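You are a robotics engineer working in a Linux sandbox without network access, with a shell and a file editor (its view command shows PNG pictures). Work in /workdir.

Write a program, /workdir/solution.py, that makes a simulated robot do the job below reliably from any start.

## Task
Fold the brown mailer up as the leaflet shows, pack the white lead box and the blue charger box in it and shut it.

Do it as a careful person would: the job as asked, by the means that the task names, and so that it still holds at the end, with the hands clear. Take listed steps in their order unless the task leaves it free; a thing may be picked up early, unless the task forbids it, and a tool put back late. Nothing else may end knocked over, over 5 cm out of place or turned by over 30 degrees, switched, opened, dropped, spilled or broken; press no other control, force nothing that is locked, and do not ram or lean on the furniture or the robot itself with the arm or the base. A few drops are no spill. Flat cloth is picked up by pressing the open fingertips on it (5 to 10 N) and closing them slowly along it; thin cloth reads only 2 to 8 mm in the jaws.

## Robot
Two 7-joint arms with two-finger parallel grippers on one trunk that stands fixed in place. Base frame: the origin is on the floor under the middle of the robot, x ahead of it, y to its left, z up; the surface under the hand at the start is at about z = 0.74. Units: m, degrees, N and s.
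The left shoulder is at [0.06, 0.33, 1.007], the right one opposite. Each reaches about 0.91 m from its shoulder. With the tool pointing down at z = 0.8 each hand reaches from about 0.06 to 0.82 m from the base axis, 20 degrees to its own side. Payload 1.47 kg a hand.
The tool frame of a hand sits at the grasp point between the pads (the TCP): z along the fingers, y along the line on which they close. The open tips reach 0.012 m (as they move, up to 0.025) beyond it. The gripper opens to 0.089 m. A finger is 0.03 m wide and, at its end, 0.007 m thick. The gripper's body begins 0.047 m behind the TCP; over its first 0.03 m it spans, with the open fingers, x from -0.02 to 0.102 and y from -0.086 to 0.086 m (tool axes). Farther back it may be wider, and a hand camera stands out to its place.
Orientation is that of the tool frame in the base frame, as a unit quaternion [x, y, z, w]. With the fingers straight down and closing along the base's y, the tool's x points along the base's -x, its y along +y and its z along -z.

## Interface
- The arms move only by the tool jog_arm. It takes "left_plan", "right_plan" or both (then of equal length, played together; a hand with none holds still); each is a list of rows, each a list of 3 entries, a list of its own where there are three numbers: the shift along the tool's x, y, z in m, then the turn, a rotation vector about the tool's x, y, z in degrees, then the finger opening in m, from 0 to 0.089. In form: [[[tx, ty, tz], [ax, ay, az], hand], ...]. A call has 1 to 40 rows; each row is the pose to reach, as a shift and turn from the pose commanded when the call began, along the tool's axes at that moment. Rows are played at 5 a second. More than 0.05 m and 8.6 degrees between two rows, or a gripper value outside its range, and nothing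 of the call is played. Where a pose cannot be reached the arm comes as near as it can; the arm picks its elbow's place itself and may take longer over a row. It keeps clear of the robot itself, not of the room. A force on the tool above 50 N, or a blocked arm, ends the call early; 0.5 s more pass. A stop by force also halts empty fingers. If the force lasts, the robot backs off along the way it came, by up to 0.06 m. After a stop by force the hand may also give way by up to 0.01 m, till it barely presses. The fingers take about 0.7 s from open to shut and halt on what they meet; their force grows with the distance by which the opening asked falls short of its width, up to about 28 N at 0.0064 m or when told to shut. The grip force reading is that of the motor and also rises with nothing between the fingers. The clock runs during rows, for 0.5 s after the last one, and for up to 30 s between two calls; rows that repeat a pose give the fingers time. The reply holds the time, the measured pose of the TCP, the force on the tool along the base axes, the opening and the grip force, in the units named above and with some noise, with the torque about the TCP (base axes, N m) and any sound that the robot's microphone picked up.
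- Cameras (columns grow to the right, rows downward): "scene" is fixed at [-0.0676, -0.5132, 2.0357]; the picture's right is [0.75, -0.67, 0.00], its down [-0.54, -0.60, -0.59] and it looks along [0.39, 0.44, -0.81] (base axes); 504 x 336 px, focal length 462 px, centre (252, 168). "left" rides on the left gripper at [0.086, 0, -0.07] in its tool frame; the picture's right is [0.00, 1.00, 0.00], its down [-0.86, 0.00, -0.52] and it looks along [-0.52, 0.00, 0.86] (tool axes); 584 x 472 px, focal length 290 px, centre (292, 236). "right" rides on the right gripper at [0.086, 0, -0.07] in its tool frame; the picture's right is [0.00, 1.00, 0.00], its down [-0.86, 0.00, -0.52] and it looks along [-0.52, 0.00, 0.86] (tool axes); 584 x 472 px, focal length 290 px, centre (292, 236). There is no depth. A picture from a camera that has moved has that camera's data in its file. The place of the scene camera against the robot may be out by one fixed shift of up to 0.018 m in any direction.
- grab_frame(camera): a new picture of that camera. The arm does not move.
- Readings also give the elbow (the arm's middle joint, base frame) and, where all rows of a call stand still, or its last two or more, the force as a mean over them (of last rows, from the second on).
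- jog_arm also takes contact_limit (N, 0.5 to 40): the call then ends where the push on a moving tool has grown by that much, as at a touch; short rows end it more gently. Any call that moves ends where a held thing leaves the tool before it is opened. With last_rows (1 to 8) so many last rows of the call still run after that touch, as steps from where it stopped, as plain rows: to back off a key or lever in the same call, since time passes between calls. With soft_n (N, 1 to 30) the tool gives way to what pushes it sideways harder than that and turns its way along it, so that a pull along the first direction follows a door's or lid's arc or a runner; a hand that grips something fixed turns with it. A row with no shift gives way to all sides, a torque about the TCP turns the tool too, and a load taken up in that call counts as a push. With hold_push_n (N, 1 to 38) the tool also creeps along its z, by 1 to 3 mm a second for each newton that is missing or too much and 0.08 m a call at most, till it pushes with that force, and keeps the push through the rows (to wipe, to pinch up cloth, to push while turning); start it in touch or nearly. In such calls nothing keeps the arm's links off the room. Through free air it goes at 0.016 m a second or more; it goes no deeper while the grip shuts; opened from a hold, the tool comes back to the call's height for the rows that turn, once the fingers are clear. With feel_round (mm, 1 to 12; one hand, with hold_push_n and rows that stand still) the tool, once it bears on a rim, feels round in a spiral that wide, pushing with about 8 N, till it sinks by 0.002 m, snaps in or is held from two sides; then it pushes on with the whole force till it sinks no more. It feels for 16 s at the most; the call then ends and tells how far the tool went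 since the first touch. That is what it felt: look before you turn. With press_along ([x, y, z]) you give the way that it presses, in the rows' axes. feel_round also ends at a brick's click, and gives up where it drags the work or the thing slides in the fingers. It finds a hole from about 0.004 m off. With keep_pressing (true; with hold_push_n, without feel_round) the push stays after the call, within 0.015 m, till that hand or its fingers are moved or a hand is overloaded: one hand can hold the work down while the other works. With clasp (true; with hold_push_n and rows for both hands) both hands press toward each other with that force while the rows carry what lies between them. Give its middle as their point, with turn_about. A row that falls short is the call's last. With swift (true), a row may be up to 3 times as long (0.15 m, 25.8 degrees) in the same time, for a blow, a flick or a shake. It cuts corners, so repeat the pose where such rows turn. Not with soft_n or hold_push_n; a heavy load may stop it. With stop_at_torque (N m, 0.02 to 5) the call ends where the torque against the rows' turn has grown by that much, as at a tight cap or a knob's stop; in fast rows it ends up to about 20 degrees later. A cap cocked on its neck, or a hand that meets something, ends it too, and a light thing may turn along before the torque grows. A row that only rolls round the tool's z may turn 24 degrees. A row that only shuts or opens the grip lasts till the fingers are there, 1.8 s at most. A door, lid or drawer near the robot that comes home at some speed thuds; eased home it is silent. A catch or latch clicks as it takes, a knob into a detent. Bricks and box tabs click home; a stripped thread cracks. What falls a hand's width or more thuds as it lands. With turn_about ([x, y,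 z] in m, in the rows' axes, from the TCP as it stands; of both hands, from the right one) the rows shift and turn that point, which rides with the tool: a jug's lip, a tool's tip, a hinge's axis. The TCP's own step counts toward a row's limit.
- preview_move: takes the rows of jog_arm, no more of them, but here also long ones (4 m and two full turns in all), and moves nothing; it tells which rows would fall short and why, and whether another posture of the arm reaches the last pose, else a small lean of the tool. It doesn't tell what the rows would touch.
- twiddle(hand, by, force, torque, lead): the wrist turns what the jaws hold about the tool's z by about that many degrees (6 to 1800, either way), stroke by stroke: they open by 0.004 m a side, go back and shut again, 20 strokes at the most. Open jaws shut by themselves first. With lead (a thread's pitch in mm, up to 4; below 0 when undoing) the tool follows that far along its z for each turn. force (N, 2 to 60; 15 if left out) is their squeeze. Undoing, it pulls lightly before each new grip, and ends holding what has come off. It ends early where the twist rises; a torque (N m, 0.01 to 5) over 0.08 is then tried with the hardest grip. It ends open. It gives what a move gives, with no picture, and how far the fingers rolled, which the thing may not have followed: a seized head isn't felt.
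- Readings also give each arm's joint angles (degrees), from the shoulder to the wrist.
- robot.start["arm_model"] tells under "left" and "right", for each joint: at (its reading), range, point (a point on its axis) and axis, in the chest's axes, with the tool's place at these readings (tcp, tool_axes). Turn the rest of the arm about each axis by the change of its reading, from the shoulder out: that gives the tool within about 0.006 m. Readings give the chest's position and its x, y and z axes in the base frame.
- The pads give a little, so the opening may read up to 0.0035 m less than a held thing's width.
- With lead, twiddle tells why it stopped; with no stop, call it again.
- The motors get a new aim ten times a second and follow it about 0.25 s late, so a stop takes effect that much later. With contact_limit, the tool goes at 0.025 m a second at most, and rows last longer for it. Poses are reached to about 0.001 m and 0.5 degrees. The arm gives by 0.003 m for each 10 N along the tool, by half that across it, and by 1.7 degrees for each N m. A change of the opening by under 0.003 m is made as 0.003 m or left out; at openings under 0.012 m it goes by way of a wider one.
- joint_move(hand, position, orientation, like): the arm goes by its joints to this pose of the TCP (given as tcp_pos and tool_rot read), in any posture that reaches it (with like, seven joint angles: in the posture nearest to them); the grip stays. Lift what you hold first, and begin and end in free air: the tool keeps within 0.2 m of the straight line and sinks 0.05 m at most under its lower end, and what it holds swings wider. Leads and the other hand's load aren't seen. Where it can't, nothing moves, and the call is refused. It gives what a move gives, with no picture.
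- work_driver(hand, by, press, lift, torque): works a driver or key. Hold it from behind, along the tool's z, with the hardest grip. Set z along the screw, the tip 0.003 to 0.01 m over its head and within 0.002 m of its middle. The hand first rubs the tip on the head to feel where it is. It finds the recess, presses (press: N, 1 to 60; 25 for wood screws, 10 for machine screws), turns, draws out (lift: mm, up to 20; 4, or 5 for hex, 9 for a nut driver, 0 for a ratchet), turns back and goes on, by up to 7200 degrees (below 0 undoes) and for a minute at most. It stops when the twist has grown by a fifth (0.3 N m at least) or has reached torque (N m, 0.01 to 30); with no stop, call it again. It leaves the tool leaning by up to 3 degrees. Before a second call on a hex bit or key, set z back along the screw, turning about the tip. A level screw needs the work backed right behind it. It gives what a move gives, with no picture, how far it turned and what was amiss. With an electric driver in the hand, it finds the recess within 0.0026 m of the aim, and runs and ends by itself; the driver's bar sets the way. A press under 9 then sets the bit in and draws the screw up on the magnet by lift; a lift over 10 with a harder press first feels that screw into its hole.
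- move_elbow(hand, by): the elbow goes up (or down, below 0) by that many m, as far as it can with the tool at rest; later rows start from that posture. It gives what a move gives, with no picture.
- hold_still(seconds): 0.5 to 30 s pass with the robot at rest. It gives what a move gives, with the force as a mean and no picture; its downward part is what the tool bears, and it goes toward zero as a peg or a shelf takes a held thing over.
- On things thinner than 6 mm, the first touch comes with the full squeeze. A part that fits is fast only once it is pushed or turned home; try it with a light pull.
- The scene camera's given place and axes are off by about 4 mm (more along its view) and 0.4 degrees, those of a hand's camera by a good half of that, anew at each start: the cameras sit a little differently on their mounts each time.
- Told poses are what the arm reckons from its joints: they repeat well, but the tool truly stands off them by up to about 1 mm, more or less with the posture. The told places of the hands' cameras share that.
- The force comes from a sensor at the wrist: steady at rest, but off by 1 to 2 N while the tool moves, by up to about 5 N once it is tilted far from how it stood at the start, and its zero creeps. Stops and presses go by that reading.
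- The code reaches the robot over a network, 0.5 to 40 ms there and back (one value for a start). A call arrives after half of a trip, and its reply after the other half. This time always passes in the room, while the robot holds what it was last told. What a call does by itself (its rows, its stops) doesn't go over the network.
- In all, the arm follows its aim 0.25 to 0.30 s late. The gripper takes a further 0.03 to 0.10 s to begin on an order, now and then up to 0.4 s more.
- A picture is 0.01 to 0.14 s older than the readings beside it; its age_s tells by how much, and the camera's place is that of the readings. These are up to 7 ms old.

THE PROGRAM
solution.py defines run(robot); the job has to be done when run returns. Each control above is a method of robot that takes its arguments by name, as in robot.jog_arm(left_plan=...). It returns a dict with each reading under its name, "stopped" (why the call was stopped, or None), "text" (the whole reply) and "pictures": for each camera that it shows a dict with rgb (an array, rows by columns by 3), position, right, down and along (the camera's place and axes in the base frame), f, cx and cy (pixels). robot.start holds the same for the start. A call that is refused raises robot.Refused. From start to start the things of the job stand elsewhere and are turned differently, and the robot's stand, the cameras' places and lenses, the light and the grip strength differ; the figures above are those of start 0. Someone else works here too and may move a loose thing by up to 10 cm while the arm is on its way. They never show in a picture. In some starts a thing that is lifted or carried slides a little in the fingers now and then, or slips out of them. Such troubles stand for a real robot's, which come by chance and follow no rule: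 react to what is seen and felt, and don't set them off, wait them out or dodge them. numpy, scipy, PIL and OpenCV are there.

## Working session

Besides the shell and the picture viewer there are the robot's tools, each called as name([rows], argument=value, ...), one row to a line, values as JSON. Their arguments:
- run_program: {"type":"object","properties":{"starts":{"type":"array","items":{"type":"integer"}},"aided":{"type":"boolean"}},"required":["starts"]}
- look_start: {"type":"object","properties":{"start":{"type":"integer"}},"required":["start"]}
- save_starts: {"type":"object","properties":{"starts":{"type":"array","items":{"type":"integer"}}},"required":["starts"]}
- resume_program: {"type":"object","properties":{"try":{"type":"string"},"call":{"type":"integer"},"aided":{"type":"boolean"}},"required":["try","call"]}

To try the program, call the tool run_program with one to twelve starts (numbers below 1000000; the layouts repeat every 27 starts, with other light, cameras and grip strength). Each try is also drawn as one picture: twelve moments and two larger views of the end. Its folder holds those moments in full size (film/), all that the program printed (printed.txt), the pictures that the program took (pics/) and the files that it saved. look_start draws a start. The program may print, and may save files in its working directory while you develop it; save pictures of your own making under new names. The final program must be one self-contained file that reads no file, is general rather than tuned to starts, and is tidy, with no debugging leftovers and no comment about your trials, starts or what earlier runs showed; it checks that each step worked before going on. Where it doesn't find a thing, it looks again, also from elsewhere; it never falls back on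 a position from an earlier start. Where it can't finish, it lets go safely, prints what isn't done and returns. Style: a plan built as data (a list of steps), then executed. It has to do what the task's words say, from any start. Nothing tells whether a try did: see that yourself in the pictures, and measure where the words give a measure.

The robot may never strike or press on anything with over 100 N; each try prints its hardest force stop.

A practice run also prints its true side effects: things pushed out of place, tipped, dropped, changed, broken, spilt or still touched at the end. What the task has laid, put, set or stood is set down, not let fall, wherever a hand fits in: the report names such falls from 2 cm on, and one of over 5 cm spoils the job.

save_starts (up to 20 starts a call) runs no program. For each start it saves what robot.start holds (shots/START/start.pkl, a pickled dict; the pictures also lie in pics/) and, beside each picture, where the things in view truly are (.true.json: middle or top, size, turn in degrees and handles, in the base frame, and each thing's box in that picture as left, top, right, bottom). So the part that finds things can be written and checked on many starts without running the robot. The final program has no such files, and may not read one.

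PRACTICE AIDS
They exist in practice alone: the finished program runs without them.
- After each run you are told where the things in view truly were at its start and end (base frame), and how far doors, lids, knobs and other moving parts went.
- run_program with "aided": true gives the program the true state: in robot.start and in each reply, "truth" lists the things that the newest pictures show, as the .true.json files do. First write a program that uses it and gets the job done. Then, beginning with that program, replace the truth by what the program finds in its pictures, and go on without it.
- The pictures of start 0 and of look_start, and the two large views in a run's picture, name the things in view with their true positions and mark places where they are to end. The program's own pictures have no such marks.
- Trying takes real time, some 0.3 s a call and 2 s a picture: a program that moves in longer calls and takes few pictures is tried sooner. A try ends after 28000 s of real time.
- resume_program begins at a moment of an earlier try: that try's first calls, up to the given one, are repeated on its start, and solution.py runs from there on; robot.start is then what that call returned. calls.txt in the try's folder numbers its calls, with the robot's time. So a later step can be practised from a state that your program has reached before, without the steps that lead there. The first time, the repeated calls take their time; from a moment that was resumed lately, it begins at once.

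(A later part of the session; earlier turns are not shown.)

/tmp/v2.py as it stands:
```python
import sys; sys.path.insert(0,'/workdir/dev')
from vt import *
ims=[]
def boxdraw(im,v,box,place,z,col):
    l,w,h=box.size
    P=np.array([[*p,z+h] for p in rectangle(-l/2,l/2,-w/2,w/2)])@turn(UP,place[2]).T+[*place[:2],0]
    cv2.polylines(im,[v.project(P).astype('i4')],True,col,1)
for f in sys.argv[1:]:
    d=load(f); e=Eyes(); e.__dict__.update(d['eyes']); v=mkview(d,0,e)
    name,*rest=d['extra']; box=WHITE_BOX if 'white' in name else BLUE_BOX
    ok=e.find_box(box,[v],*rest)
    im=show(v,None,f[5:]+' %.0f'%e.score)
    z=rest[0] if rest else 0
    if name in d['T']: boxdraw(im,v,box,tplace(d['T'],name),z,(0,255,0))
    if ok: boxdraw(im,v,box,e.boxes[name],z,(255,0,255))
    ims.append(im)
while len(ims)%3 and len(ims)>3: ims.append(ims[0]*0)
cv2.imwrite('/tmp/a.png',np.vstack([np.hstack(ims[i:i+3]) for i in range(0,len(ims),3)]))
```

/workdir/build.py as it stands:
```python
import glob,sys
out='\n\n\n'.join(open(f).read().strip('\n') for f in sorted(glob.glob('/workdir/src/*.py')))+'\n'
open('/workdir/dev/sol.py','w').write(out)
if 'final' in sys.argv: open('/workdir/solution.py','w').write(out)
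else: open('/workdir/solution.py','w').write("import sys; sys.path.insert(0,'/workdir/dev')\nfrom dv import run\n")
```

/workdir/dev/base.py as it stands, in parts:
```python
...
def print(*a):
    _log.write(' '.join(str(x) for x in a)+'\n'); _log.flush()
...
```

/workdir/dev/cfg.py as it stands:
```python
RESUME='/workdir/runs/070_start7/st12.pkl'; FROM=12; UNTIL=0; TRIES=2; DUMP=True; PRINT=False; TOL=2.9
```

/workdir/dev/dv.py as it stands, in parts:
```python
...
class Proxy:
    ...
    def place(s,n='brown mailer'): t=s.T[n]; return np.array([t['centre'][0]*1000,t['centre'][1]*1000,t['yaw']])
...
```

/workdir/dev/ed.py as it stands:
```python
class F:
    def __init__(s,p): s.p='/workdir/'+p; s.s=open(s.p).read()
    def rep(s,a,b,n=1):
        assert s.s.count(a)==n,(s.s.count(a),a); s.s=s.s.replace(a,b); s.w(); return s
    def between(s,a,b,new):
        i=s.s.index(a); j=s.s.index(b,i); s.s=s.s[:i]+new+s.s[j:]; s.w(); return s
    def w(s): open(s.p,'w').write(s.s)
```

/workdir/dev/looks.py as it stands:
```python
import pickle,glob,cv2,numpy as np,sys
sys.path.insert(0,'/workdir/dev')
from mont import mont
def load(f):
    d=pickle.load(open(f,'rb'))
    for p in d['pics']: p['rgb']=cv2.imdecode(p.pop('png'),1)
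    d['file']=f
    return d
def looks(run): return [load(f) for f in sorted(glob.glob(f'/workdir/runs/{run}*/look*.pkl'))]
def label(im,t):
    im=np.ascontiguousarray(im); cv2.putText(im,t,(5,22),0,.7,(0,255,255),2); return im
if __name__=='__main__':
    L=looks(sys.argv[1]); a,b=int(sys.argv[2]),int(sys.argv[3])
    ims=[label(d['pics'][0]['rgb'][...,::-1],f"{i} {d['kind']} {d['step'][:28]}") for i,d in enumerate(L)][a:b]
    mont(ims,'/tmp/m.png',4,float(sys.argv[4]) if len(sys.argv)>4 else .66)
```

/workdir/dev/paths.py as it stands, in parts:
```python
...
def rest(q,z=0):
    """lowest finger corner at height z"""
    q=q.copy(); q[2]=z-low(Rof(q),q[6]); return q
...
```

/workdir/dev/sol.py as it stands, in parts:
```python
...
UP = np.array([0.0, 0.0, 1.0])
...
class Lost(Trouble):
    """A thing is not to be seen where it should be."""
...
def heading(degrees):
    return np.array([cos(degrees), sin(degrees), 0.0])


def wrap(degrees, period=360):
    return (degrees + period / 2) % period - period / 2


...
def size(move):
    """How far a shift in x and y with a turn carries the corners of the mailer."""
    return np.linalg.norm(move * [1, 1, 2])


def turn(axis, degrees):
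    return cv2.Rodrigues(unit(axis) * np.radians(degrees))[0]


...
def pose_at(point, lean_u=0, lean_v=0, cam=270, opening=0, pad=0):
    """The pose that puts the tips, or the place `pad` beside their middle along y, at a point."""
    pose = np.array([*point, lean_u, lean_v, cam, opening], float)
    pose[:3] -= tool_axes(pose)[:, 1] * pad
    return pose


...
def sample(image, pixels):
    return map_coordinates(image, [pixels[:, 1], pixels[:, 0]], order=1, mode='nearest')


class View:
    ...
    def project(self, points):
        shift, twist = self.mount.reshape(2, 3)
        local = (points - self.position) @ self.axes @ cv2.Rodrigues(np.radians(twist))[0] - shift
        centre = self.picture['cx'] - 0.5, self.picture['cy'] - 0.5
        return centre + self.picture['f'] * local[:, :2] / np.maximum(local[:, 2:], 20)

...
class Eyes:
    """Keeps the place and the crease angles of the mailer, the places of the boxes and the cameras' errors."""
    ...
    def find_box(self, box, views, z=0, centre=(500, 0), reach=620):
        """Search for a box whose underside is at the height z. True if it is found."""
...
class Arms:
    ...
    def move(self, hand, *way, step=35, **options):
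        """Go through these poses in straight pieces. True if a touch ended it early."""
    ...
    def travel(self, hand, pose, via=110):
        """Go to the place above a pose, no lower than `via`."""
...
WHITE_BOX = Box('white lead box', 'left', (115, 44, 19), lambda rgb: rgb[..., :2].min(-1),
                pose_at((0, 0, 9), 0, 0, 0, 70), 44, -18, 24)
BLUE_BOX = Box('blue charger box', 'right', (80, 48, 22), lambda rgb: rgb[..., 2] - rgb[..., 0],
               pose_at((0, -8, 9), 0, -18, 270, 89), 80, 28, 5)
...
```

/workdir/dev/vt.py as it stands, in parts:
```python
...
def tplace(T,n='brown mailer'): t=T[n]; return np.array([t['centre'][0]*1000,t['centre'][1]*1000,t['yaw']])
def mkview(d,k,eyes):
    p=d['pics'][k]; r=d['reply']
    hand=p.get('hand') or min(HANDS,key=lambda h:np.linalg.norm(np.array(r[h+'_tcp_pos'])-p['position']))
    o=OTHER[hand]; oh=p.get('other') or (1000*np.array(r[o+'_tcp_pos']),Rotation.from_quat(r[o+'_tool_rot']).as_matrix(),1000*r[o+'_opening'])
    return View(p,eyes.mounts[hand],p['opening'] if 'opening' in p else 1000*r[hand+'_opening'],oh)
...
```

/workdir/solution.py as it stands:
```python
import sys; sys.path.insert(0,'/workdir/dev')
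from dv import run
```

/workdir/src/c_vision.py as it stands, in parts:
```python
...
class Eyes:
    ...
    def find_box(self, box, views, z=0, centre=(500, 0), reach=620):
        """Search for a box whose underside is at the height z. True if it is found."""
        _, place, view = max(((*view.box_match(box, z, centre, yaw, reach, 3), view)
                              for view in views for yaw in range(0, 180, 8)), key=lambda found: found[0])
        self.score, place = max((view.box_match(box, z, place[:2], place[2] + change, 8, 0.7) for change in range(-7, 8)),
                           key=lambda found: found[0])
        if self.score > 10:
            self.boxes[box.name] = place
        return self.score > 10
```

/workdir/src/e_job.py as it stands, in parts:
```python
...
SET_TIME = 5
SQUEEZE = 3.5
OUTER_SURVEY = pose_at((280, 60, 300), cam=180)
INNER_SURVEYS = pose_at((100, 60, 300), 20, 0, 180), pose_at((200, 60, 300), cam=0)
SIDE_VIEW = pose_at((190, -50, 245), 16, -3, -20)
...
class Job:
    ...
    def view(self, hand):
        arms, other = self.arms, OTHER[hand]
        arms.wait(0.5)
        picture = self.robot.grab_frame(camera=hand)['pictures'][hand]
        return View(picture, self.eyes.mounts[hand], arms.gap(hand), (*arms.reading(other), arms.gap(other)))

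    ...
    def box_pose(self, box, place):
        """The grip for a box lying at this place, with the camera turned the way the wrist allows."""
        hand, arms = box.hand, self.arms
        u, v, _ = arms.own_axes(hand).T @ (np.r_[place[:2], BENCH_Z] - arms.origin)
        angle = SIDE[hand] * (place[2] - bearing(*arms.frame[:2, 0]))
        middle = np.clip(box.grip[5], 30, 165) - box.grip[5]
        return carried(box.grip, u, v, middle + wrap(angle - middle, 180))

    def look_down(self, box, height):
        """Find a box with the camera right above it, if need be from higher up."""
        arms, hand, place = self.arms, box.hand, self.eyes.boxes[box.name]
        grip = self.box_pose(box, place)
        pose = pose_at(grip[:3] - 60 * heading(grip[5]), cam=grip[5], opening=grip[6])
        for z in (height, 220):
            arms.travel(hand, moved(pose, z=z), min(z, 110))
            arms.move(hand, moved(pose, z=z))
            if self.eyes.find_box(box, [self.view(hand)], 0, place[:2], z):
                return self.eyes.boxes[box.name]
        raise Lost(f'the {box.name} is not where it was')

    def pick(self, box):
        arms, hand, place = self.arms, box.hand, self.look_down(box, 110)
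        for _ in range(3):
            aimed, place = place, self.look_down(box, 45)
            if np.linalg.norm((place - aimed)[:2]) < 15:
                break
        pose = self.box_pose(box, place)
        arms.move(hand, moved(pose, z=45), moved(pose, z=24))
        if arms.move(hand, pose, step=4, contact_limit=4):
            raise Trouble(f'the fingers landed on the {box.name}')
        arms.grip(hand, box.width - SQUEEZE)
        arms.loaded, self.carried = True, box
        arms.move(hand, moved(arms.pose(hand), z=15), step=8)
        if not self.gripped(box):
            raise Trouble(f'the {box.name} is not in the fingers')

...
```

View /tmp/a.png

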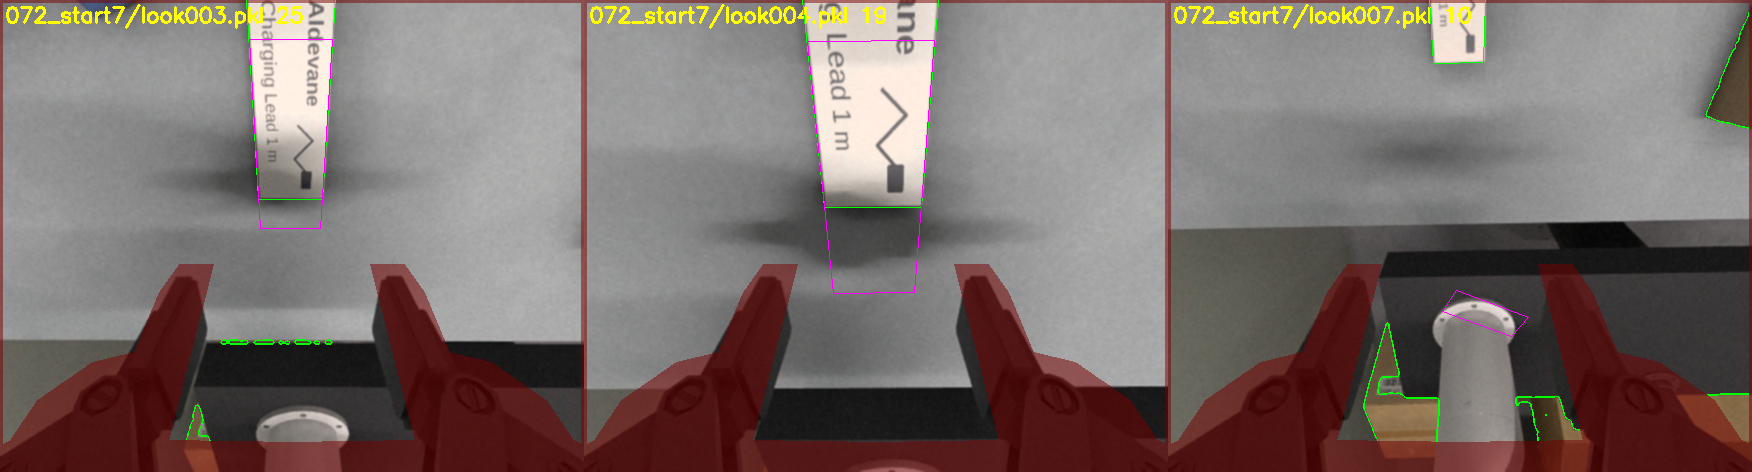

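```bash
cd /workdir && grep -h "find_box" runs/070_start2/log.txt runs/070_start7/log.txt | cut -c1-100; python3 /tmp/v2.py runs/070_start2/look0{36,37,38,39,40,41}.pkl 2>&1 | tail -3
```

```text
   >3 find_box True white sc118 [441.  238.6 129. ] err[1.  0.6 0. ]
   >4 find_box True blue  sc40 [ 407.9 -437.2  124. ] err[-0.1  1.8  0. ]
   >5 find_box True white sc77 [440.6 239.1 129. ] err[0.6 1.1 0. ]
   >6 find_box True white sc54 [440.1 239.7 129. ] err[0.1 1.7 0. ]
   >7 find_box True white sc105 [431. 345.   0.] err[1. 0. 0.]
   >30 find_box True white sc105 [431.  344.8   0. ] err[ 1.  -0.2  0. ]
   >31 find_box True white sc88 [431.7 344.8   0. ] err[ 1.7 -0.2  0. ]
   >33 find_box True white sc52 [361.5  -2.7  89. ] err[-0.5  0.3 -1. ]
   >35 find_box True white sc52 [361.5  -2.7  89. ] err[-0.5  0.3 -1. ]
   >37 find_box True white sc46 [355.   -2.8  90. ] err[-0.   0.2  0. ]
   >39 find_box True blue  sc36 [ 408.2 -438.5  125. ] err[0.2 0.5 1. ]
   >40 find_box True blue  sc15 [ 413.7 -417.    33. ] err[ 5.7 22.  89. ]
   >41 find_box True blue  sc18 [ 408.2 -436.6  119. ] err[ 0.2  2.4 -5. ]
   >42 find_box True blue  sc14 [ 409.6 -419.3   15. ] err[ 1.6 19.7 71. ]
   >44 find_box True blue  sc36 [ 411.1 -437.7  121. ] err[ 0.1  1.3 -1. ]
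   >45 find_box True blue  sc15 [ 417.8 -417.1   31. ] err[ 6.8 21.9 89. ]
   >46 find_box True blue  sc12 [ 400.  -418.4  120. ] err[-11.   20.6  -2. ]
   >47 find_box True blue  sc13 [ 412.9 -419.5   15. ] err[ 1.9 19.5 73. ]
   >49 find_box True blue  sc38 [ 413.8 -437.7  120. ] err[-0.2  1.3  0. ]
   >50 find_box True blue  sc16 [ 421.1 -417.4   29. ] err[ 7.1 21.6 89. ]
   >51 find_box False blue  sc7
   >52 find_box True blue  sc46 [ 413.9 -437.8  120. ] err[-0.1  1.2  0. ]
   >53 find_box True blue  sc15 [ 421.2 -417.5   29. ] err[ 7.2 21.5 89. ]
   >3 find_box True white sc95 [507.4 276.9 131. ] err[ 0.4 -0.1  0. ]
   >4 find_box True blue  sc38 [ 500.8 -429.2   38. ] err[-0.2  0.8  0. ]
   >5 find_box True white sc75 [506.9 277.4 132. ] err[-0.1  0.4  1. ]
   >6 find_box True white sc60 [506.9 277.4 131. ] err[-0.1  0.4  0. ]
   >7 find_box True white sc100 [475.7 345.    0. ] err[1.7 0.  0. ]
    if name in d['T']: boxdraw(im,v,box,tplace(d['T'],name),z,(0,255,0))
       ^^^^^^^^^^^^^^
TypeError: unhashable type: 'dict'
```

```bash
cd /workdir && python3 /tmp/v2.py runs/070_start2/look0{39,40,41,51,52,37}.pkl 2>&1 | tail -3
```

```text
(no output)
```

View /tmp/a.png

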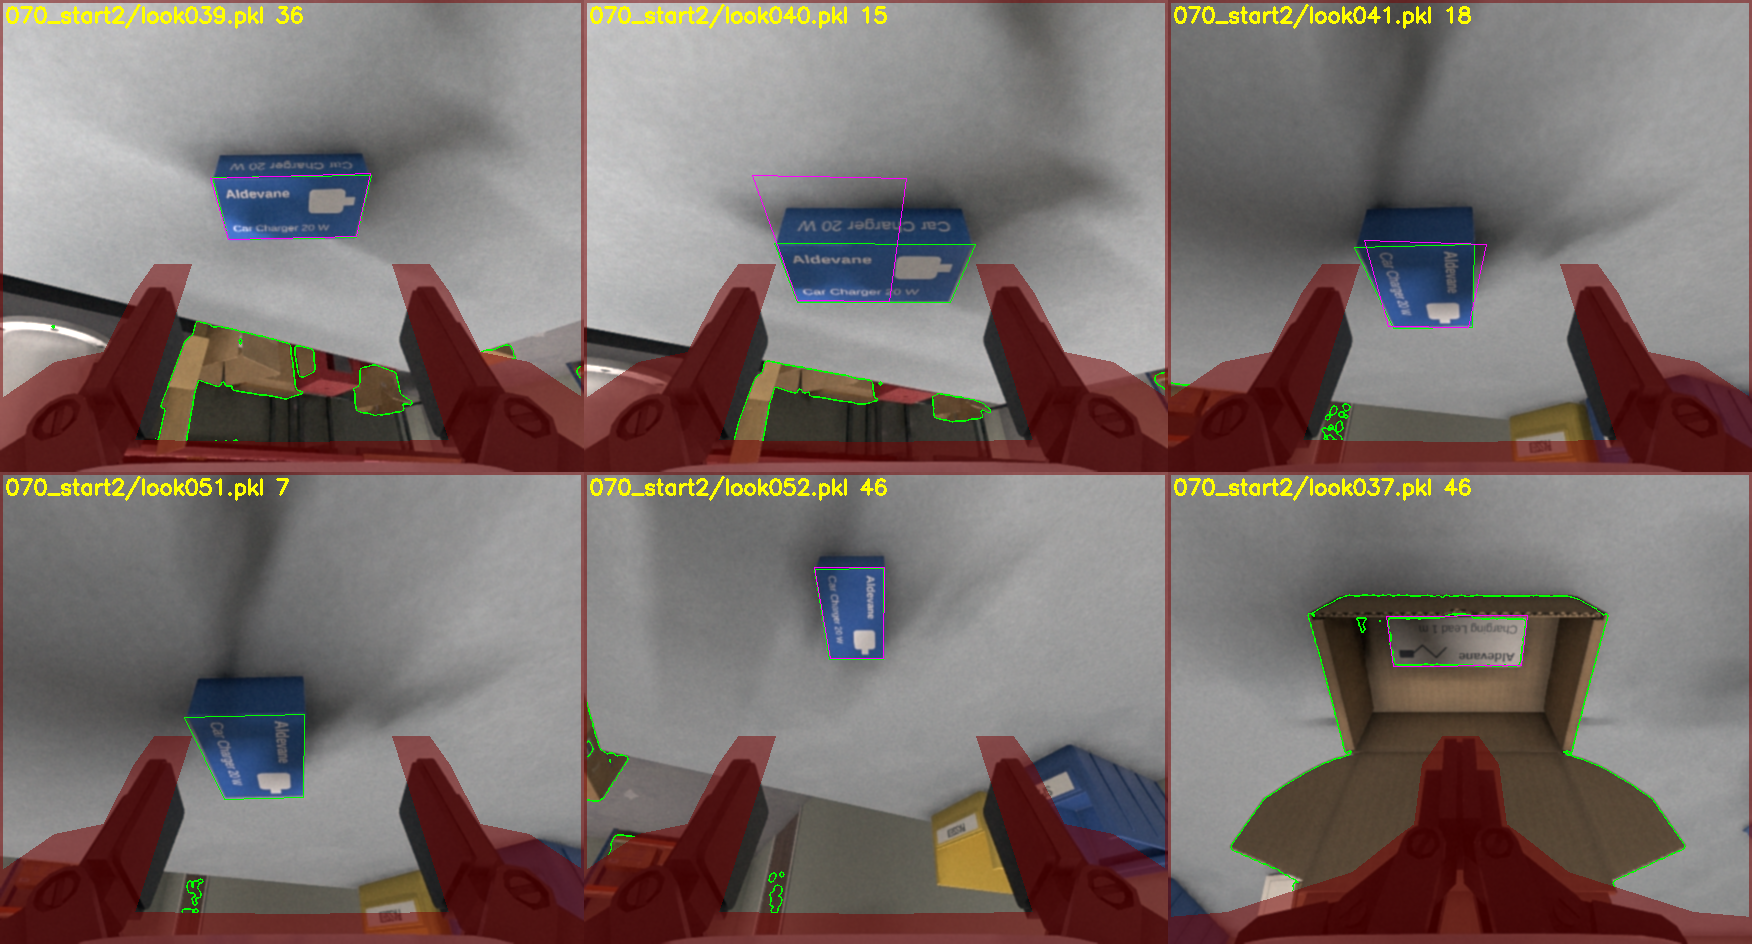

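```bash
cd /workdir && grep -c find_box runs/*/log.txt | grep -v ':0' | tr '\n' ' '; ls dev; ls runs | tail -32 | tr '\n' ' '; du -sh runs; df -h /workdir | tail -1
```

```text
runs/066_start1/log.txt:5 runs/066_start7/log.txt:5 runs/070_start2/log.txt:23 runs/070_start7/log.txt:5 runs/072_start7/log.txt:5 G
L
S
__pycache__
base.py
cfg.py
dv.py
e1.py
e2.py
ed.py
ev.py
ex.py
geo.py
kin.py
lib.py
looks.py
m.png
mont.py
ortho.py
p1.py
p2.py
p3.py
paths.py
sol.py
steps.py
t1.py
t2.py
t3.py
t4.py
vt.py
043_start0 044_start0 045_start0 046_start0 047_start0 048_start0 049_start0 050_start0 051_start0 052_start0 053_start0 054_start0 055_start0 056_start0 057_start0 058_start0 059_start0 060_start0 061_start0 062_start0 063_start0 064_start0 065_start0 066_start1 066_start7 067_start7 068_start7 069_start7 070_start2 070_start7 071_start7 072_start7 388M	runs
/dev/vda        252G  1.8G   80G   3% /
```

```bash
cd /workdir && python3 - <<'E'
import glob,pickle,collections
c=collections.Counter()
for f in sorted(glob.glob('runs/*/look*.pkl')):
    d=pickle.load(open(f,'rb')); c[(f.split('/')[1],d.get('kind'),len(d['pics']))]+=1
print([(k,v) for k,v in c.items() if k[2]>2 or k[1]=='find_box'])
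E
ls shots | tr '\n' ' '; ls /workdir
```

```text
[(('059_start0', 'all', 4), 1), (('060_start0', 'all', 4), 1), (('066_start1', 'find', 6), 1), (('066_start1', 'calibrate', 6), 1), (('066_start1', 'find_box', 6), 2), (('066_start1', 'find_box', 1), 3), (('066_start7', 'find', 6), 1), (('066_start7', 'calibrate', 6), 1), (('066_start7', 'find_box', 6), 2), (('066_start7', 'find_box', 1), 3), (('070_start2', 'find', 6), 1), (('070_start2', 'calibrate', 6), 1), (('070_start2', 'find_box', 6), 2), (('070_start2', 'find_box', 1), 21), (('070_start7', 'find', 6), 1), (('070_start7', 'calibrate', 6), 1), (('070_start7', 'find_box', 6), 2), (('070_start7', 'find_box', 1), 3), (('072_start7', 'find_box', 1), 5)]
0 1 10 11 12 13 2 3 4 5 6 7 8 9 build.py
dev
log.txt
pics
runs
shots
solution.py
src
start0
```

```bash
cd /workdir && cat > /tmp/v3.py <<'E'
import sys,glob; sys.path.insert(0,'/workdir/dev')
from vt import *
def sides(v,box,z,place,step=.7):
    l,w,h=box.size; out=[]
    def col(P):
        px=v.project(np.c_[P@turn(UP,place[2])[:2,:2].T+place[:2],np.full(len(P),z+h)])
        return sample(np.where(v.hidden,np.nan,box.colour(v.rgb)),px).mean()
    for ax,a,b in ((0,l,w),(1,w,l)):
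        for s in (1,-1):
            t=np.linspace(-b/2+1,b/2-1,40); o=[]
            for off in (-1.4,1.4):
                P=np.zeros((40,2)); P[:,ax]=s*(a/2+off); P[:,1-ax]=t; o.append(col(P))
            out.append(o[0]-o[1])
    return np.array(out)
for f in sorted(glob.glob('runs/0[67]*/look*.pkl')):
    d=load(f)
    if d.get('kind')!='find_box' or len(d['pics'])>1: continue
    e=Eyes(); e.__dict__.update(d['eyes']); v=mkview(d,0,e)
    name,*rest=d['extra']; box=WHITE_BOX if 'white' in name else BLUE_BOX
    ok=e.find_box(box,[v],*rest)
    if ok: err=e.boxes[name]-tplace(d['T'],name); err[2]=wrap(err[2],180); print(f[5:],name[:5],rest[2],round(e.score),sides(v,box,rest[0],e.boxes[name]).round(),err)
E
python3 /tmp/v3.py
```

```text
066_start1/look005.pkl white 40 100 [82. 66. 81. 74.] [ 0.4 -0.7  0. ]
066_start1/look006.pkl white 40 87 [83. 57. 68. 68.] [ 1.  -0.3  0. ]
066_start1/look007.pkl white 40 97 [108.  63.  82.  77.] [ 0.4 -0.7  1. ]
066_start7/look005.pkl white 40 77 [54. 55. 55. 71.] [-0.1  0.4  0. ]
066_start7/look006.pkl white 40 57 [39. 45. 50. 56.] [-0.6  0.9  0. ]
066_start7/look007.pkl white 40 97 [94. 65. 78. 72.] [1. 0. 0.]
070_start2/look005.pkl white 40 77 [56. 51. 57. 69.] [0.6 1.1 0. ]
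070_start2/look006.pkl white 40 54 [38. 46. 51. 51.] [0.1 1.7 0. ]
070_start2/look007.pkl white 40 105 [108.  71.  85.  75.] [1. 0. 0.]
070_start2/look030.pkl white 40 105 [97. 73. 84. 72.] [ 1.  -0.2  0. ]
070_start2/look031.pkl white 40 88 [58. 61. 74. 64.] [ 1.7 -0.2  0. ]
070_start2/look033.pkl white 50 52 [56. 33. 60. 33.] [-0.5  0.3 -1. ]
070_start2/look035.pkl white 50 52 [58. 33. 61. 34.] [-0.5  0.3 -1. ]
070_start2/look037.pkl white 50 46 [60. 30. 32. 35.] [-0.   0.2  0. ]
070_start2/look039.pkl blue  40 36 [91. 49. 66. 12.] [0.2 0.5 1. ]
070_start2/look040.pkl blue  40 15 [ 0. 64. 48. 14.] [ 5.7 22.  89. ]
070_start2/look041.pkl blue  40 18 [ 4. 41. 38. 32.] [ 0.2  2.4 -5. ]
070_start2/look042.pkl blue  40 14 [ 8. 16. 18. 11.] [ 1.6 19.7 71. ]
070_start2/look044.pkl blue  40 36 [14. 56. 66. 53.] [ 0.1  1.3 -1. ]
070_start2/look045.pkl blue  40 15 [-0. 66. 48. 13.] [ 6.8 21.9 89. ]
070_start2/look046.pkl blue  40 12 [ 1.  1. 43. 35.] [-11.   20.6  -2. ]
070_start2/look047.pkl blue  40 13 [9. 8. 8. 9.] [ 1.9 19.5 73. ]
070_start2/look049.pkl blue  40 38 [15. 51. 68. 55.] [-0.2  1.3  0. ]
070_start2/look050.pkl blue  40 16 [ 0. 70. 49. 15.] [ 7.1 21.6 89. ]
070_start2/look052.pkl blue  170 46 [23. 55. 61. 60.] [-0.1  1.2  0. ]
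070_start2/look053.pkl blue  40 15 [-0. 68. 49. 14.] [ 7.2 21.5 89. ]
070_start7/look005.pkl white 40 75 [51. 53. 54. 67.] [-0.1  0.4  1. ]
070_start7/look006.pkl white 40 60 [44. 38. 50. 57.] [-0.1  0.4  0. ]
070_start7/look007.pkl white 40 100 [98. 69. 72. 77.] [1.7 0.  0. ]
072_start7/look003.pkl white 110 25 [15.  5. 75. 75.] [-23.2   0.    0. ]
072_start7/look004.pkl white 45 19 [ 4. 11. 54. 59.] [-51.7  -0.    0. ]
072_start7/look005.pkl white 45 13 [ 5.  3. 28. 32.] [-78.9   0.6  -1. ]
072_start7/look007.pkl white 220 10 [20. 14.  2. 28.] [-367.4  -32.3   62. ]
```

```bash
cd /workdir && python3 - <<'E'
import sys; sys.path.insert(0,'dev')
from ed import F
f=F('src/e_job.py')
f.between("    def look_down(self, box, height):","    def pick(self, box):",'''    def look_down(self, box, height):
        """Find a box from just beyond its end, where its sides hardly show; if need be from higher up."""
        arms, hand, place = self.arms, box.hand, self.eyes.boxes[box.name]
        grip = self.box_pose(box, place)
        end = (sum(box.size[:2]) - box.width) / 2
        for z, beyond in (height, 15), (220, 90):
            pose = pose_at(grip[:3] + (end + beyond - CAMERA_OUT) * heading(grip[5]) + z * UP, 0, 0, *grip[5:])
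            arms.travel(hand, pose, min(z, 110))
            arms.move(hand, pose)
            if self.eyes.find_box(box, [self.view(hand)], 0, place[:2], min(z, 140)):
                return self.eyes.boxes[box.name]
        raise Lost(f'the {box.name} is not where it was')

''')
f.rep("SQUEEZE = 3.5\n","SQUEEZE = 3.5\nCAMERA_OUT = 86\n")
f=F('src/c_vision.py')
f.rep("self.score > 10","self.score > 22",2)
E
python3 build.py
```

```text
(no output)
```

resume_program(try="070_start7", call=410, aided=true)

```text
start 7: the program ran to its end; ended at 1214 s after 158 calls; force stops 0; side effects: none; picture: runs/073_start7/film.png
truly, at the start (base frame, m): brown mailer middle [0.422, -0.045, 0.741], turned -159.0 degrees; white lead box middle [0.507, 0.277, 0.749], turned -49.0 degrees; brown mailer inside top [0.424, -0.048, 0.743], turned -159.0 degrees; blue charger box middle [0.501, -0.43, 0.751], turned -142.0 degrees; brown mailer left front ear middle [0.504, 0.083, 0.741], turned to -0.0 degrees (shut 90.0, open 0.0); brown mailer front wall middle [0.39, 0.041, 0.741], turned to 0.0 degrees (shut 90.0, open 0.0); brown mailer left outer wall middle [0.545, 0.002, 0.741], turned to -0.0 degrees (shut 90.0, open 0.0); brown mailer left wall top middle [0.578, 0.014, 0.741], turned to 0.0 degrees (shut 90.0, open 0.0); brown mailer left inner wall middle [0.611, 0.027, 0.741], turned to 0.0 degrees (shut 90.0, open 0.0); brown mailer right front ear middle [0.277, -0.003, 0.741], turned to -0.0 degrees (shut 90.0, open 0.0); brown mailer right lid wing middle [0.383, -0.254, 0.741], turned to 0.0 degrees (shut 90.0, open 0.0); brown mailer left back ear middle [0.567, -0.086, 0.741], turned to 0.0 degrees (shut 90.0, open 0.0); brown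 mailer right back ear middle [0.341, -0.172, 0.741], turned to 0.0 degrees (shut 90.0, open 0.0); brown mailer back wall middle [0.455, -0.13, 0.741], turned to -0.0 degrees (shut 90.0, open 0.0); brown mailer lid middle [0.486, -0.214, 0.741], turned to -0.0 degrees (shut 90.0, open 0.0); brown mailer right outer wall middle [0.3, -0.091, 0.741], turned to -0.0 degrees (shut 90.0, open 0.0)
truly, at the end (base frame, m): brown mailer left wall top middle [0.423, 0.093, 0.807], turned to 86.0 degrees (shut 90.0, open 0.0); brown mailer right wall top middle [0.417, -0.097, 0.806], turned to 93.3 degrees (shut 90.0, open 0.0); brown mailer left outer wall middle [0.423, 0.096, 0.774], turned to 89.6 degrees (shut 90.0, open 0.0); brown mailer right outer wall middle [0.417, -0.101, 0.774], turned to 89.6 degrees (shut 90.0, open 0.0); brown mailer left inner wall middle [0.423, 0.089, 0.775], turned to 93.4 degrees (shut 90.0, open 0.0); brown mailer left lid wing middle [0.423, 0.083, 0.78], turned to 92.9 degrees (shut 90.0, open 0.0); brown mailer right inner wall middle [0.418, -0.094, 0.774], turned to 86.1 degrees (shut 90.0, open 0.0); brown mailer lid middle [0.421, -0.002, 0.804], turned to 91.1 degrees (shut 90.0, open 0.0); brown mailer tuck flap middle [0.364, -0.001, 0.773], turned to 88.5 degrees (shut 90.0, open 0.0); brown mailer front wall middle [0.361, -0.001, 0.774], turned to 89.3 degrees (shut 90.0, open 0.0); brown mailer back wall middle [0.479, -0.004, 0.774], turned to 91.1 degrees (shut 90.0, open 0.0); blue t-shirt middle [0.606, 0.553, 0.784], its own corners (two of the hem, then the upper outer ends) [[0.513, 0.545, 0.743], [0.617, 0.571, 0.742], [0.526, 0.428, 0.752], [0.538, 0.612, 0.741]], the middle of its top edge [0.716, 0.522, 0.744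], 12% lying open
truly, parts that move: brown mailer left front ear turns from 90 (shut) to 0 (open) degrees: -0 at the start, -0 to 89.9 on the way, 89.5 at the end; brown mailer front wall turns from 90 (shut) to 0 (open) degrees: 0 at the start, 0 to 89.6 on the way, 89.3 at the end; brown mailer left outer wall turns from 90 (shut) to 0 (open) degrees: -0 at the start, -0 to 90.3 on the way, 89.6 at the end; brown mailer left wall top turns from 90 (shut) to 0 (open) degrees: 0 at the start, 0 to 88.2 on the way, 86 at the end; brown mailer left inner wall turns from 90 (shut) to 0 (open) degrees: 0 at the start, 0 to 93.4 on the way, 93.4 at the end; brown mailer right front ear turns from 90 (shut) to 0 (open) degrees: -0 at the start, -0 to 90 on the way, 89.5 at the end; brown mailer right lid wing turns from 90 (shut) to 0 (open) degrees: 0 at the start, -0.3 to 160.2 on the way, 93.4 at the end; brown mailer left back ear turns from 90 (shut) to 0 (open) degrees: 0 at the start, 0 to 0 on the way, 0 at the end
The mailer is packed and shut.
```

```bash
cd /workdir && grep '^##\|   >' runs/073*/log.txt | cut -c1-150
```

```text
   >1 follow True sh0.91 err[ 2.6 -0.1 -0.2] outerR=94/90 topR=5/94 innerR=-6/85
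## 12 roll the right inner wall in @410 t906 [420.  -3. -92.] fearR=90 topR=94 innerR=85
   >2 follow True sh0.86 err[ 2.1 -0.8 -0.1] 
   >3 find_box True white sc110 [475. 345.   0.] err[1. 0. 0.]
   >4 find_box True white sc96 [475.7 345.    0. ] err[1.7 0.  0. ]
   >5 follow True sh0.97 err[ 2.  -0.4 -0.1] 
   >6 find_box True white sc54 [404.8  -4.9  88. ] err[0.8 0.1 0. ]
## 13 pack the white lead box @426 t959 [420.  -3. -92.] 
   >7 follow True sh0.97 err[ 2.1 -0.4 -0.1] 
   >8 find_box True white sc54 [404.9  -4.9  88. ] err[0.9 0.1 0. ]
   >9 follow True sh0.97 err[ 1.8 -0.3 -0.2] 
   >10 find_box True white sc48 [394.9  -3.9  88. ] err[-0.1  0.1  0. ]
## 14 make room behind it @457 t974 [420.  -3. -92.] 
   >11 follow True sh0.94 err[ 2.3 -0.8 -0.2] 
   >12 find_box True blue  sc88 [ 501.2 -429.8   38. ] err[0.2 0.2 0. ]
   >13 find_box True blue  sc81 [ 501.2 -429.8   38. ] err[0.2 0.2 0. ]
   >14 follow True sh0.98 err[ 1.7 -0.5 -0.2] 
   >15 find_box True blue  sc62 [448.   -5.2  87. ] err[-0.  -0.2  0. ]
## 15 pack the blue charger box @467 t1015 [420.  -3. -92.] 
   >16 follow True sh0.92 err[ 2.8 -0.1  0.1] 
   >17 follow True sh0.89 err[2.6 0.3 0.3] wingR=95/94
## 16 turn in the right wing @492 t1059 [420.  -5. -92.] wingR=94
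   >18 follow True sh0.83 err[ 1.8 -0.4  0.1] 
   >19 follow True sh0.81 err[ 0.9 -0.3  0.1] wingL=94/93
## 17 turn in the left wing @508 t1110 [420.  -3. -92.] wingL=93
   >20 follow True sh0.99 err[ 1.7 -2.3  0.3] tuck=50/54
## 18 crease the tuck @528 t1144 [420.  -3. -92.] tuck=54
   >21 follow True sh0.98 err[ 1.8 -1.8  0.6] 
   >22 follow True sh0.97 err[ 1.  -0.2  0.7] lid=97/91 tuck=80/88
## 19 shut the lid @540 t1207 [420.  -3. -92.] lid=91 tuck=88
## !! The mailer is packed and shut.
```

View /workdir/runs/073_start7/film.png

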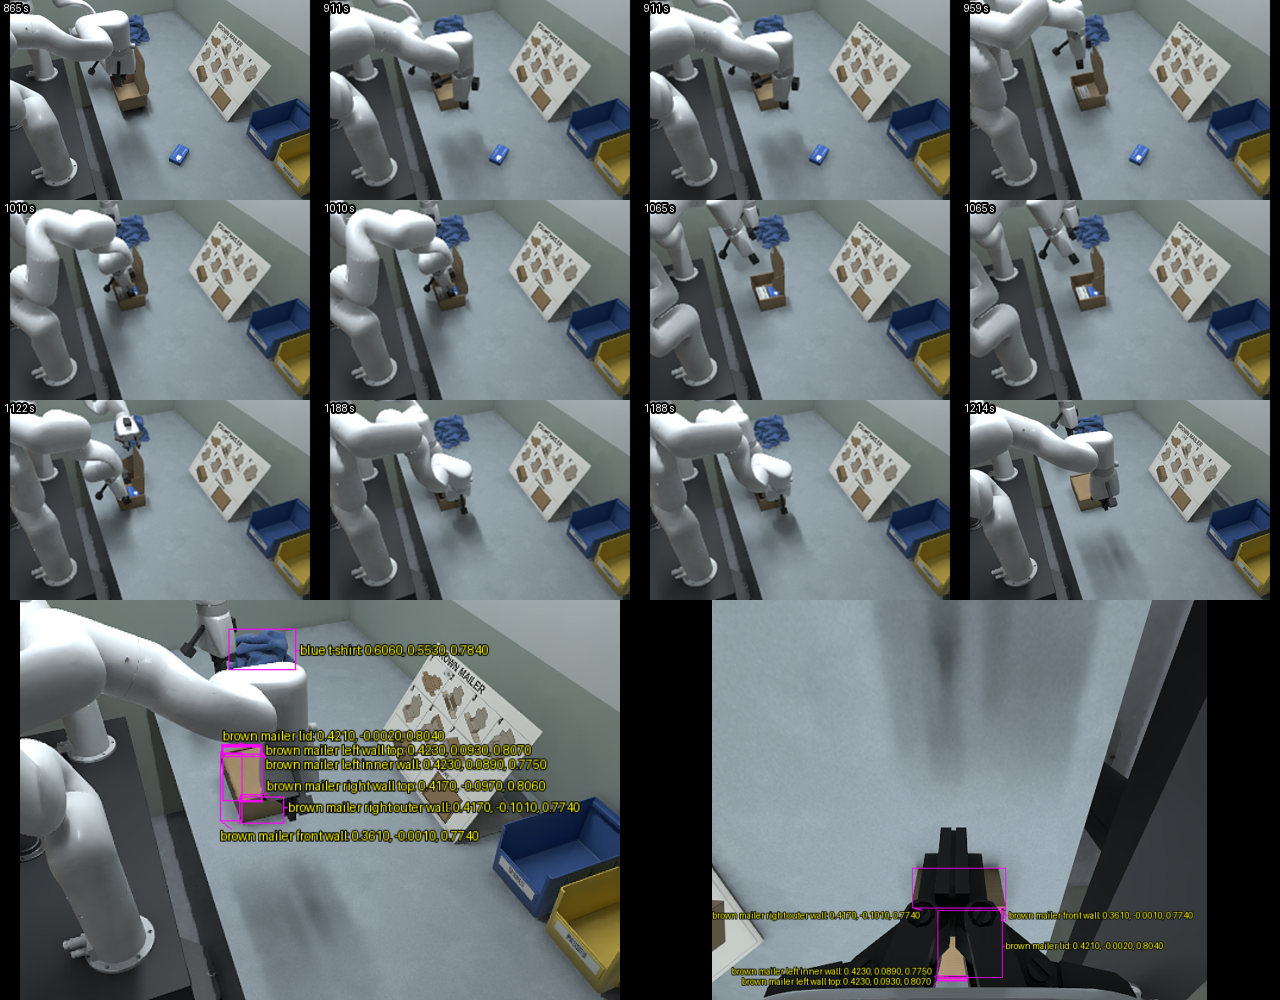

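```bash
cd /workdir && echo "RESUME=None; FROM=0; UNTIL=0; TRIES=3; DUMP=True; PRINT=False; TOL=2.9" > dev/cfg.py && python3 build.py
```

```text
(no output)
```

run_program(starts=[1,3], aided=true)

```text
start 1: the program ran to its end; ended at 879 s after 407 calls; force stops 2, the hardest at 58 N; side effects: none; picture: runs/074_start1/film.png
truly, at the start (base frame, m): brown mailer middle [0.419, -0.012, 0.741], turned -123.0 degrees; white lead box middle [0.473, 0.291, 0.749], turned 29.0 degrees; brown mailer inside top [0.423, -0.014, 0.743], turned -123.0 degrees; blue charger box middle [0.47, -0.399, 0.751], turned -48.0 degrees; brown mailer right back ear middle [0.428, -0.163, 0.741], turned to 0.0 degrees (shut 90.0, open 0.0); brown mailer right lid wing middle [0.51, -0.205, 0.741], turned to 0.0 degrees (shut 90.0, open 0.0); brown mailer right outer wall middle [0.347, -0.121, 0.741], turned to -0.0 degrees (shut 90.0, open 0.0); brown mailer right wall top middle [0.327, -0.151, 0.741], turned to 0.0 degrees (shut 90.0, open 0.0); brown mailer right inner wall middle [0.308, -0.181, 0.741], turned to 0.0 degrees (shut 90.0, open 0.0); brown mailer left front ear middle [0.411, 0.139, 0.741], turned to -0.0 degrees (shut 90.0, open 0.0); brown mailer back wall middle [0.496, -0.063, 0.741], turned to -0.0 degrees (shut 90.0, open 0.0); brown mailer front wall middle [0.343, 0.038, 0.741], turned to 0.0 degrees (shut 90.0, open 0.0); brown mailer lid middle [0.571, -0.112, 0.741], turned to -0.0 degrees (shut 90.0, open 0.0); brown mailer left outer wall middle [0.491, 0.097, 0.741], turned to -0.0 degrees (shut 90.0, open 0.0); brown mailer left wall top middle [0.511, 0.127, 0.741], turned to 0.0 degrees (shut 90.0, open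 0.0); brown mailer right front ear middle [0.277, -0.064, 0.741], turned to -0.0 degrees (shut 90.0, open 0.0)
truly, at the end (base frame, m): white lead box middle [0.404, 0.011, 0.752], turned 90.0 degrees; brown mailer right lid wing middle [0.474, -0.099, 0.863], turned to 7.2 degrees (shut 90.0, open 0.0); brown mailer right outer wall middle [0.429, -0.087, 0.774], turned to 89.6 degrees (shut 90.0, open 0.0); brown mailer tuck flap middle [0.462, 0.012, 0.948], turned to -0.2 degrees (shut 90.0, open 0.0); blue t-shirt middle [0.606, 0.503, 0.784], its own corners (two of the hem, then the upper outer ends) [[0.513, 0.495, 0.743], [0.617, 0.521, 0.742], [0.526, 0.378, 0.752], [0.538, 0.562, 0.741]], the middle of its top edge [0.716, 0.472, 0.744], 12% lying open
truly, parts that move: brown mailer right back ear turns from 90 (shut) to 0 (open) degrees: 0 at the start, 0 to 147.4 on the way, 89.5 at the end; brown mailer right lid wing turns from 90 (shut) to 0 (open) degrees: 0 at the start, -1.3 to 10.5 on the way, 7.2 at the end; brown mailer right outer wall turns from 90 (shut) to 0 (open) degrees: -0 at the start, -0 to 90.5 on the way, 89.6 at the end; brown mailer right wall top turns from 90 (shut) to 0 (open) degrees: 0 at the start, 0 to 89.8 on the way, 88.6 at the end; brown mailer right inner wall turns from 90 (shut) to 0 (open) degrees: 0 at the start, 0 to 128.5 on the way, 90.8 at the end; brown mailer left front ear turns from 90 (shut) to 0 (open) degrees: -0 at the start, -0 to 148.3 on the way, 89.5 at the end; brown mailer back wall turns from 90 (shut) to 0 (open) degrees: -0 at the start, -0 to 91.1 on the way, 91.1 at the end; brown mailer front wall turns from 90 (shut) to 0 (open) degrees: 0 at the start, 0 to 133.9 on the way, 89.6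 at the end
Could not turn in the right wing: a hand met something hard
Could not turn in the right wing: the fingers landed on the wall instead of beside it
Could not turn in the right wing: a hand met something hard
Not done: turn in the right wing; turn in the left wing; crease the tuck; shut the lid

start 3: the program ran to its end; ended at 1131 s after 503 calls; force stops 0; side effects: none; picture: runs/074_start3/film.png
truly, at the start (base frame, m): brown mailer middle [0.512, 0.141, 0.741], turned -94.0 degrees; white lead box middle [0.621, 0.362, 0.749], turned -108.0 degrees; brown mailer inside top [0.516, 0.141, 0.743], turned -94.0 degrees; blue charger box middle [0.564, -0.291, 0.751], turned 116.0 degrees; brown mailer right inner wall middle [0.499, -0.061, 0.741], turned to 0.0 degrees (shut 90.0, open 0.0); brown mailer right wall top middle [0.501, -0.026, 0.741], turned to 0.0 degrees (shut 90.0, open 0.0); brown mailer right outer wall middle [0.503, 0.01, 0.741], turned to -0.0 degrees (shut 90.0, open 0.0); brown mailer right front ear middle [0.414, 0.026, 0.741], turned to -0.0 degrees (shut 90.0, open 0.0); brown mailer left front ear middle [0.43, 0.268, 0.741], turned to -0.0 degrees (shut 90.0, open 0.0); brown mailer right back ear middle [0.594, 0.014, 0.741], turned to 0.0 degrees (shut 90.0, open 0.0); brown mailer front wall middle [0.421, 0.147, 0.741], turned to 0.0 degrees (shut 90.0, open 0.0); brown mailer left outer wall middle [0.521, 0.272, 0.741], turned to -0.0 degrees (shut 90.0, open 0.0); brown mailer left wall top middle [0.523, 0.307, 0.741], turned to 0.0 degrees (shut 90.0, open 0.0); brown mailer left inner wall middle [0.525, 0.343, 0.741], turned to 0.0 degrees (shut 90.0, open 0.0); brown mailer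 right lid wing middle [0.686, 0.018, 0.741], turned to 0.0 degrees (shut 90.0, open 0.0); brown mailer left back ear middle [0.61, 0.256, 0.741], turned to 0.0 degrees (shut 90.0, open 0.0)
truly, at the end (base frame, m): brown mailer right wall top middle [0.43, -0.093, 0.807], turned to 87.0 degrees (shut 90.0, open 0.0); brown mailer left wall top middle [0.427, 0.098, 0.807], turned to 85.0 degrees (shut 90.0, open 0.0); brown mailer right outer wall middle [0.43, -0.096, 0.774], turned to 89.6 degrees (shut 90.0, open 0.0); brown mailer left outer wall middle [0.427, 0.101, 0.774], turned to 89.6 degrees (shut 90.0, open 0.0); brown mailer right inner wall middle [0.429, -0.089, 0.775], turned to 92.4 degrees (shut 90.0, open 0.0); brown mailer right lid wing middle [0.43, -0.084, 0.78], turned to 92.0 degrees (shut 90.0, open 0.0); brown mailer left inner wall middle [0.427, 0.094, 0.775], turned to 94.4 degrees (shut 90.0, open 0.0); brown mailer left lid wing middle [0.428, 0.088, 0.78], turned to 93.4 degrees (shut 90.0, open 0.0); brown mailer lid middle [0.429, 0.003, 0.804], turned to 91.1 degrees (shut 90.0, open 0.0); brown mailer back wall middle [0.487, 0.003, 0.774], turned to 91.1 degrees (shut 90.0, open 0.0); brown mailer tuck flap middle [0.372, 0.002, 0.773], turned to 88.5 degrees (shut 90.0, open 0.0); brown mailer front wall middle [0.369, 0.002, 0.774], turned to 89.3 degrees (shut 90.0, open 0.0)
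truly, parts that move: brown mailer right inner wall turns from 90 (shut) to 0 (open) degrees: 0 at the start, 0 to 138 on the way, 92.4 at the end; brown mailer right wall top turns from 90 (shut) to 0 (open) degrees: 0 at the start, -1.5 to 89.7 on the way, 87 at the end; brown mailer right outer wall turns from 90 (shut) to 0 (open) degrees: -0 at the start, -0 to 90.4 on the way, 89.6 at the end; brown mailer right front ear turns from 90 (shut) to 0 (open) degrees: -0 at the start, -0 to 146.7 on the way, 89.5 at the end; brown mailer left front ear turns from 90 (shut) to 0 (open) degrees: -0 at the start, -0 to 148.2 on the way, 89.5 at the end; brown mailer right back ear turns from 90 (shut) to 0 (open) degrees: 0 at the start, -1.4 to 145.5 on the way, 89.5 at the end; brown mailer front wall turns from 90 (shut) to 0 (open) degrees: 0 at the start, 0 to 133.5 on the way, 89.3 at the end; brown mailer left outer wall turns from 90 (shut) to 0 (open) degrees: -0 at the start, -0 to 92.7 on the way, 89.6 at the end
Could not raise the right side: the outer right crease stands at -4 degrees
The mailer is packed and shut.
```

```bash
cd /workdir; grep '^##' runs/074_start1/log.txt | cut -c4-120; dev/G 074_start1 16 17 200 | head -24
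```

```text
0 find the mailer and the boxes @0 t22 [ 419.  -12. -123.] 
1 make room on the right @18 t22 [ 419.  -12. -123.] 
2 make room on the left @18 t65 [ 419.  -12. -123.] 
3 lay the blank square @42 t106 [420.  -2. -93.] 
4 raise the front wall @66 t163 [421.  -2. -92.] front=77
5 lift the back wall @92 t226 [418.  -1. -93.] back=29 lid=17
6 raise the back wall @121 t272 [418.  -1. -93.] back=67
7 turn in the right ears @142 t348 [419.  -1. -93.] front=71 back=58 fearR=87 bearR=86
8 turn in the left ears @171 t423 [419.  -1. -93.] fearL=86 bearL=84
9 raise the left side @198 t476 [419.  -1. -93.] outerL=51 innerL=23
10 roll the left inner wall in @219 t564 [418.   3. -92.] front=88 back=84 lid=-3 fearL=90 bearL=90 outerL=90 topL=86
11 raise the right side @249 t638 [420.   2. -92.] back=88 lid=6 fearR=87 outerR=90 topR=8 innerR=22
12 roll the right inner wall in @280 t678 [419.   1. -92.] fearR=90 bearR=90 topR=89 innerR=91
13 pack the white lead box @296 t730 [425.   1. -92.] 
14 make room behind it @327 t744 [425.   1. -92.] 
15 pack the blue charger box @337 t791 [425.   1. -92.] 
16 turn in the right wing @364 t820 [428.  16. -90.] lid=28 wingR=8
!! Could not turn in the right wing: a hand met something hard
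16 turn in the right wing @381 t834 [429.  12. -89.] 
!! Could not turn in the right wing: the fingers landed on the wall instead of beside it
16 turn in the right wing @388 t869 [428.  14. -90.] lid=28
!! Could not turn in the right wing: a hand met something hard
!! Not done: turn in the right wing; turn in the left wing; crease the tuck; shut the lid
== step 16 turn in the right wing from call 364
368 t802 l[ 94.1 -25 110.3] F[-0 0 0] o34 
369 t806 l[ 94.4 -24.5 45 ] F[-0 -0 0] o34 
370 t807 l[ 94.3 -24.6 44.5] F[-0 -1 0] o10/28N 
371 t809 r[ 69.1 -49.6 249.3] F[ 1 1 -0] o0/23N 
 >40 follow True sh0.90 err[ 3.5 0.5 -0.1] 
374 t813 r[200.6 0.3 139.5] F[ 0 0 -1] o0/23N 
375 t820 r[ 70.8 44.7 146.7] F[1 3 2] o0 lid=28 wingR=8 AT[428 16 -90 2] blue[456 16 90 17 2] whit[402 15 90 15 2] STOP [' 27 (right hand): the force on the tool passed its limit at 58 N (the readings
## 16 turn in the right wing @364 t820 [428 16 -90] lid=28 wingR=8
## !! Could not turn in the right wing: a hand met something hard
376 t822 r[ 73.2 46.6 145.9] F[5 1 3] o14 wingR=10 
377 t823 r[ 73.2 46.8 145.8] F[3 3 2] o14 
379 t827 l[108 -23.3 44.9] F[0 0 0] o34 
380 t828 l[107.8 -23.6 109.8] F[0 0 0] o34 wingR=7 
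== step 16 turn in the right wing from call 381
382 t832 l[ 93.2 -24.1 109.9] F[-0 0 0] o34 
383 t834 l[ 93.3 -24.7 68.4] F[-0 -0 0] o34 AT[429 12 -89 0] blue[457 13 90 14 0] whit[403 12 91 12 0] STOP 
## 16 turn in the right wing @381 t834 [429 12 -89] 
## !! Could not turn in the right wing: the fingers landed on the wall instead of beside it
386 t839 l[ 93.3 -24.4 68.7] F[-0 -0 0] o34 
387 t840 l[ 93.9 -25.3 109.8] F[ 0 -0 0] o34 
== step 16 turn in the right wing from call 388
389 t844 l[ 94.5 -23.3 109.3] F[-0 0 0] o34 
390 t848 l[ 93.7 -25.4 45.7] F[-0 -0 0] o34 
```

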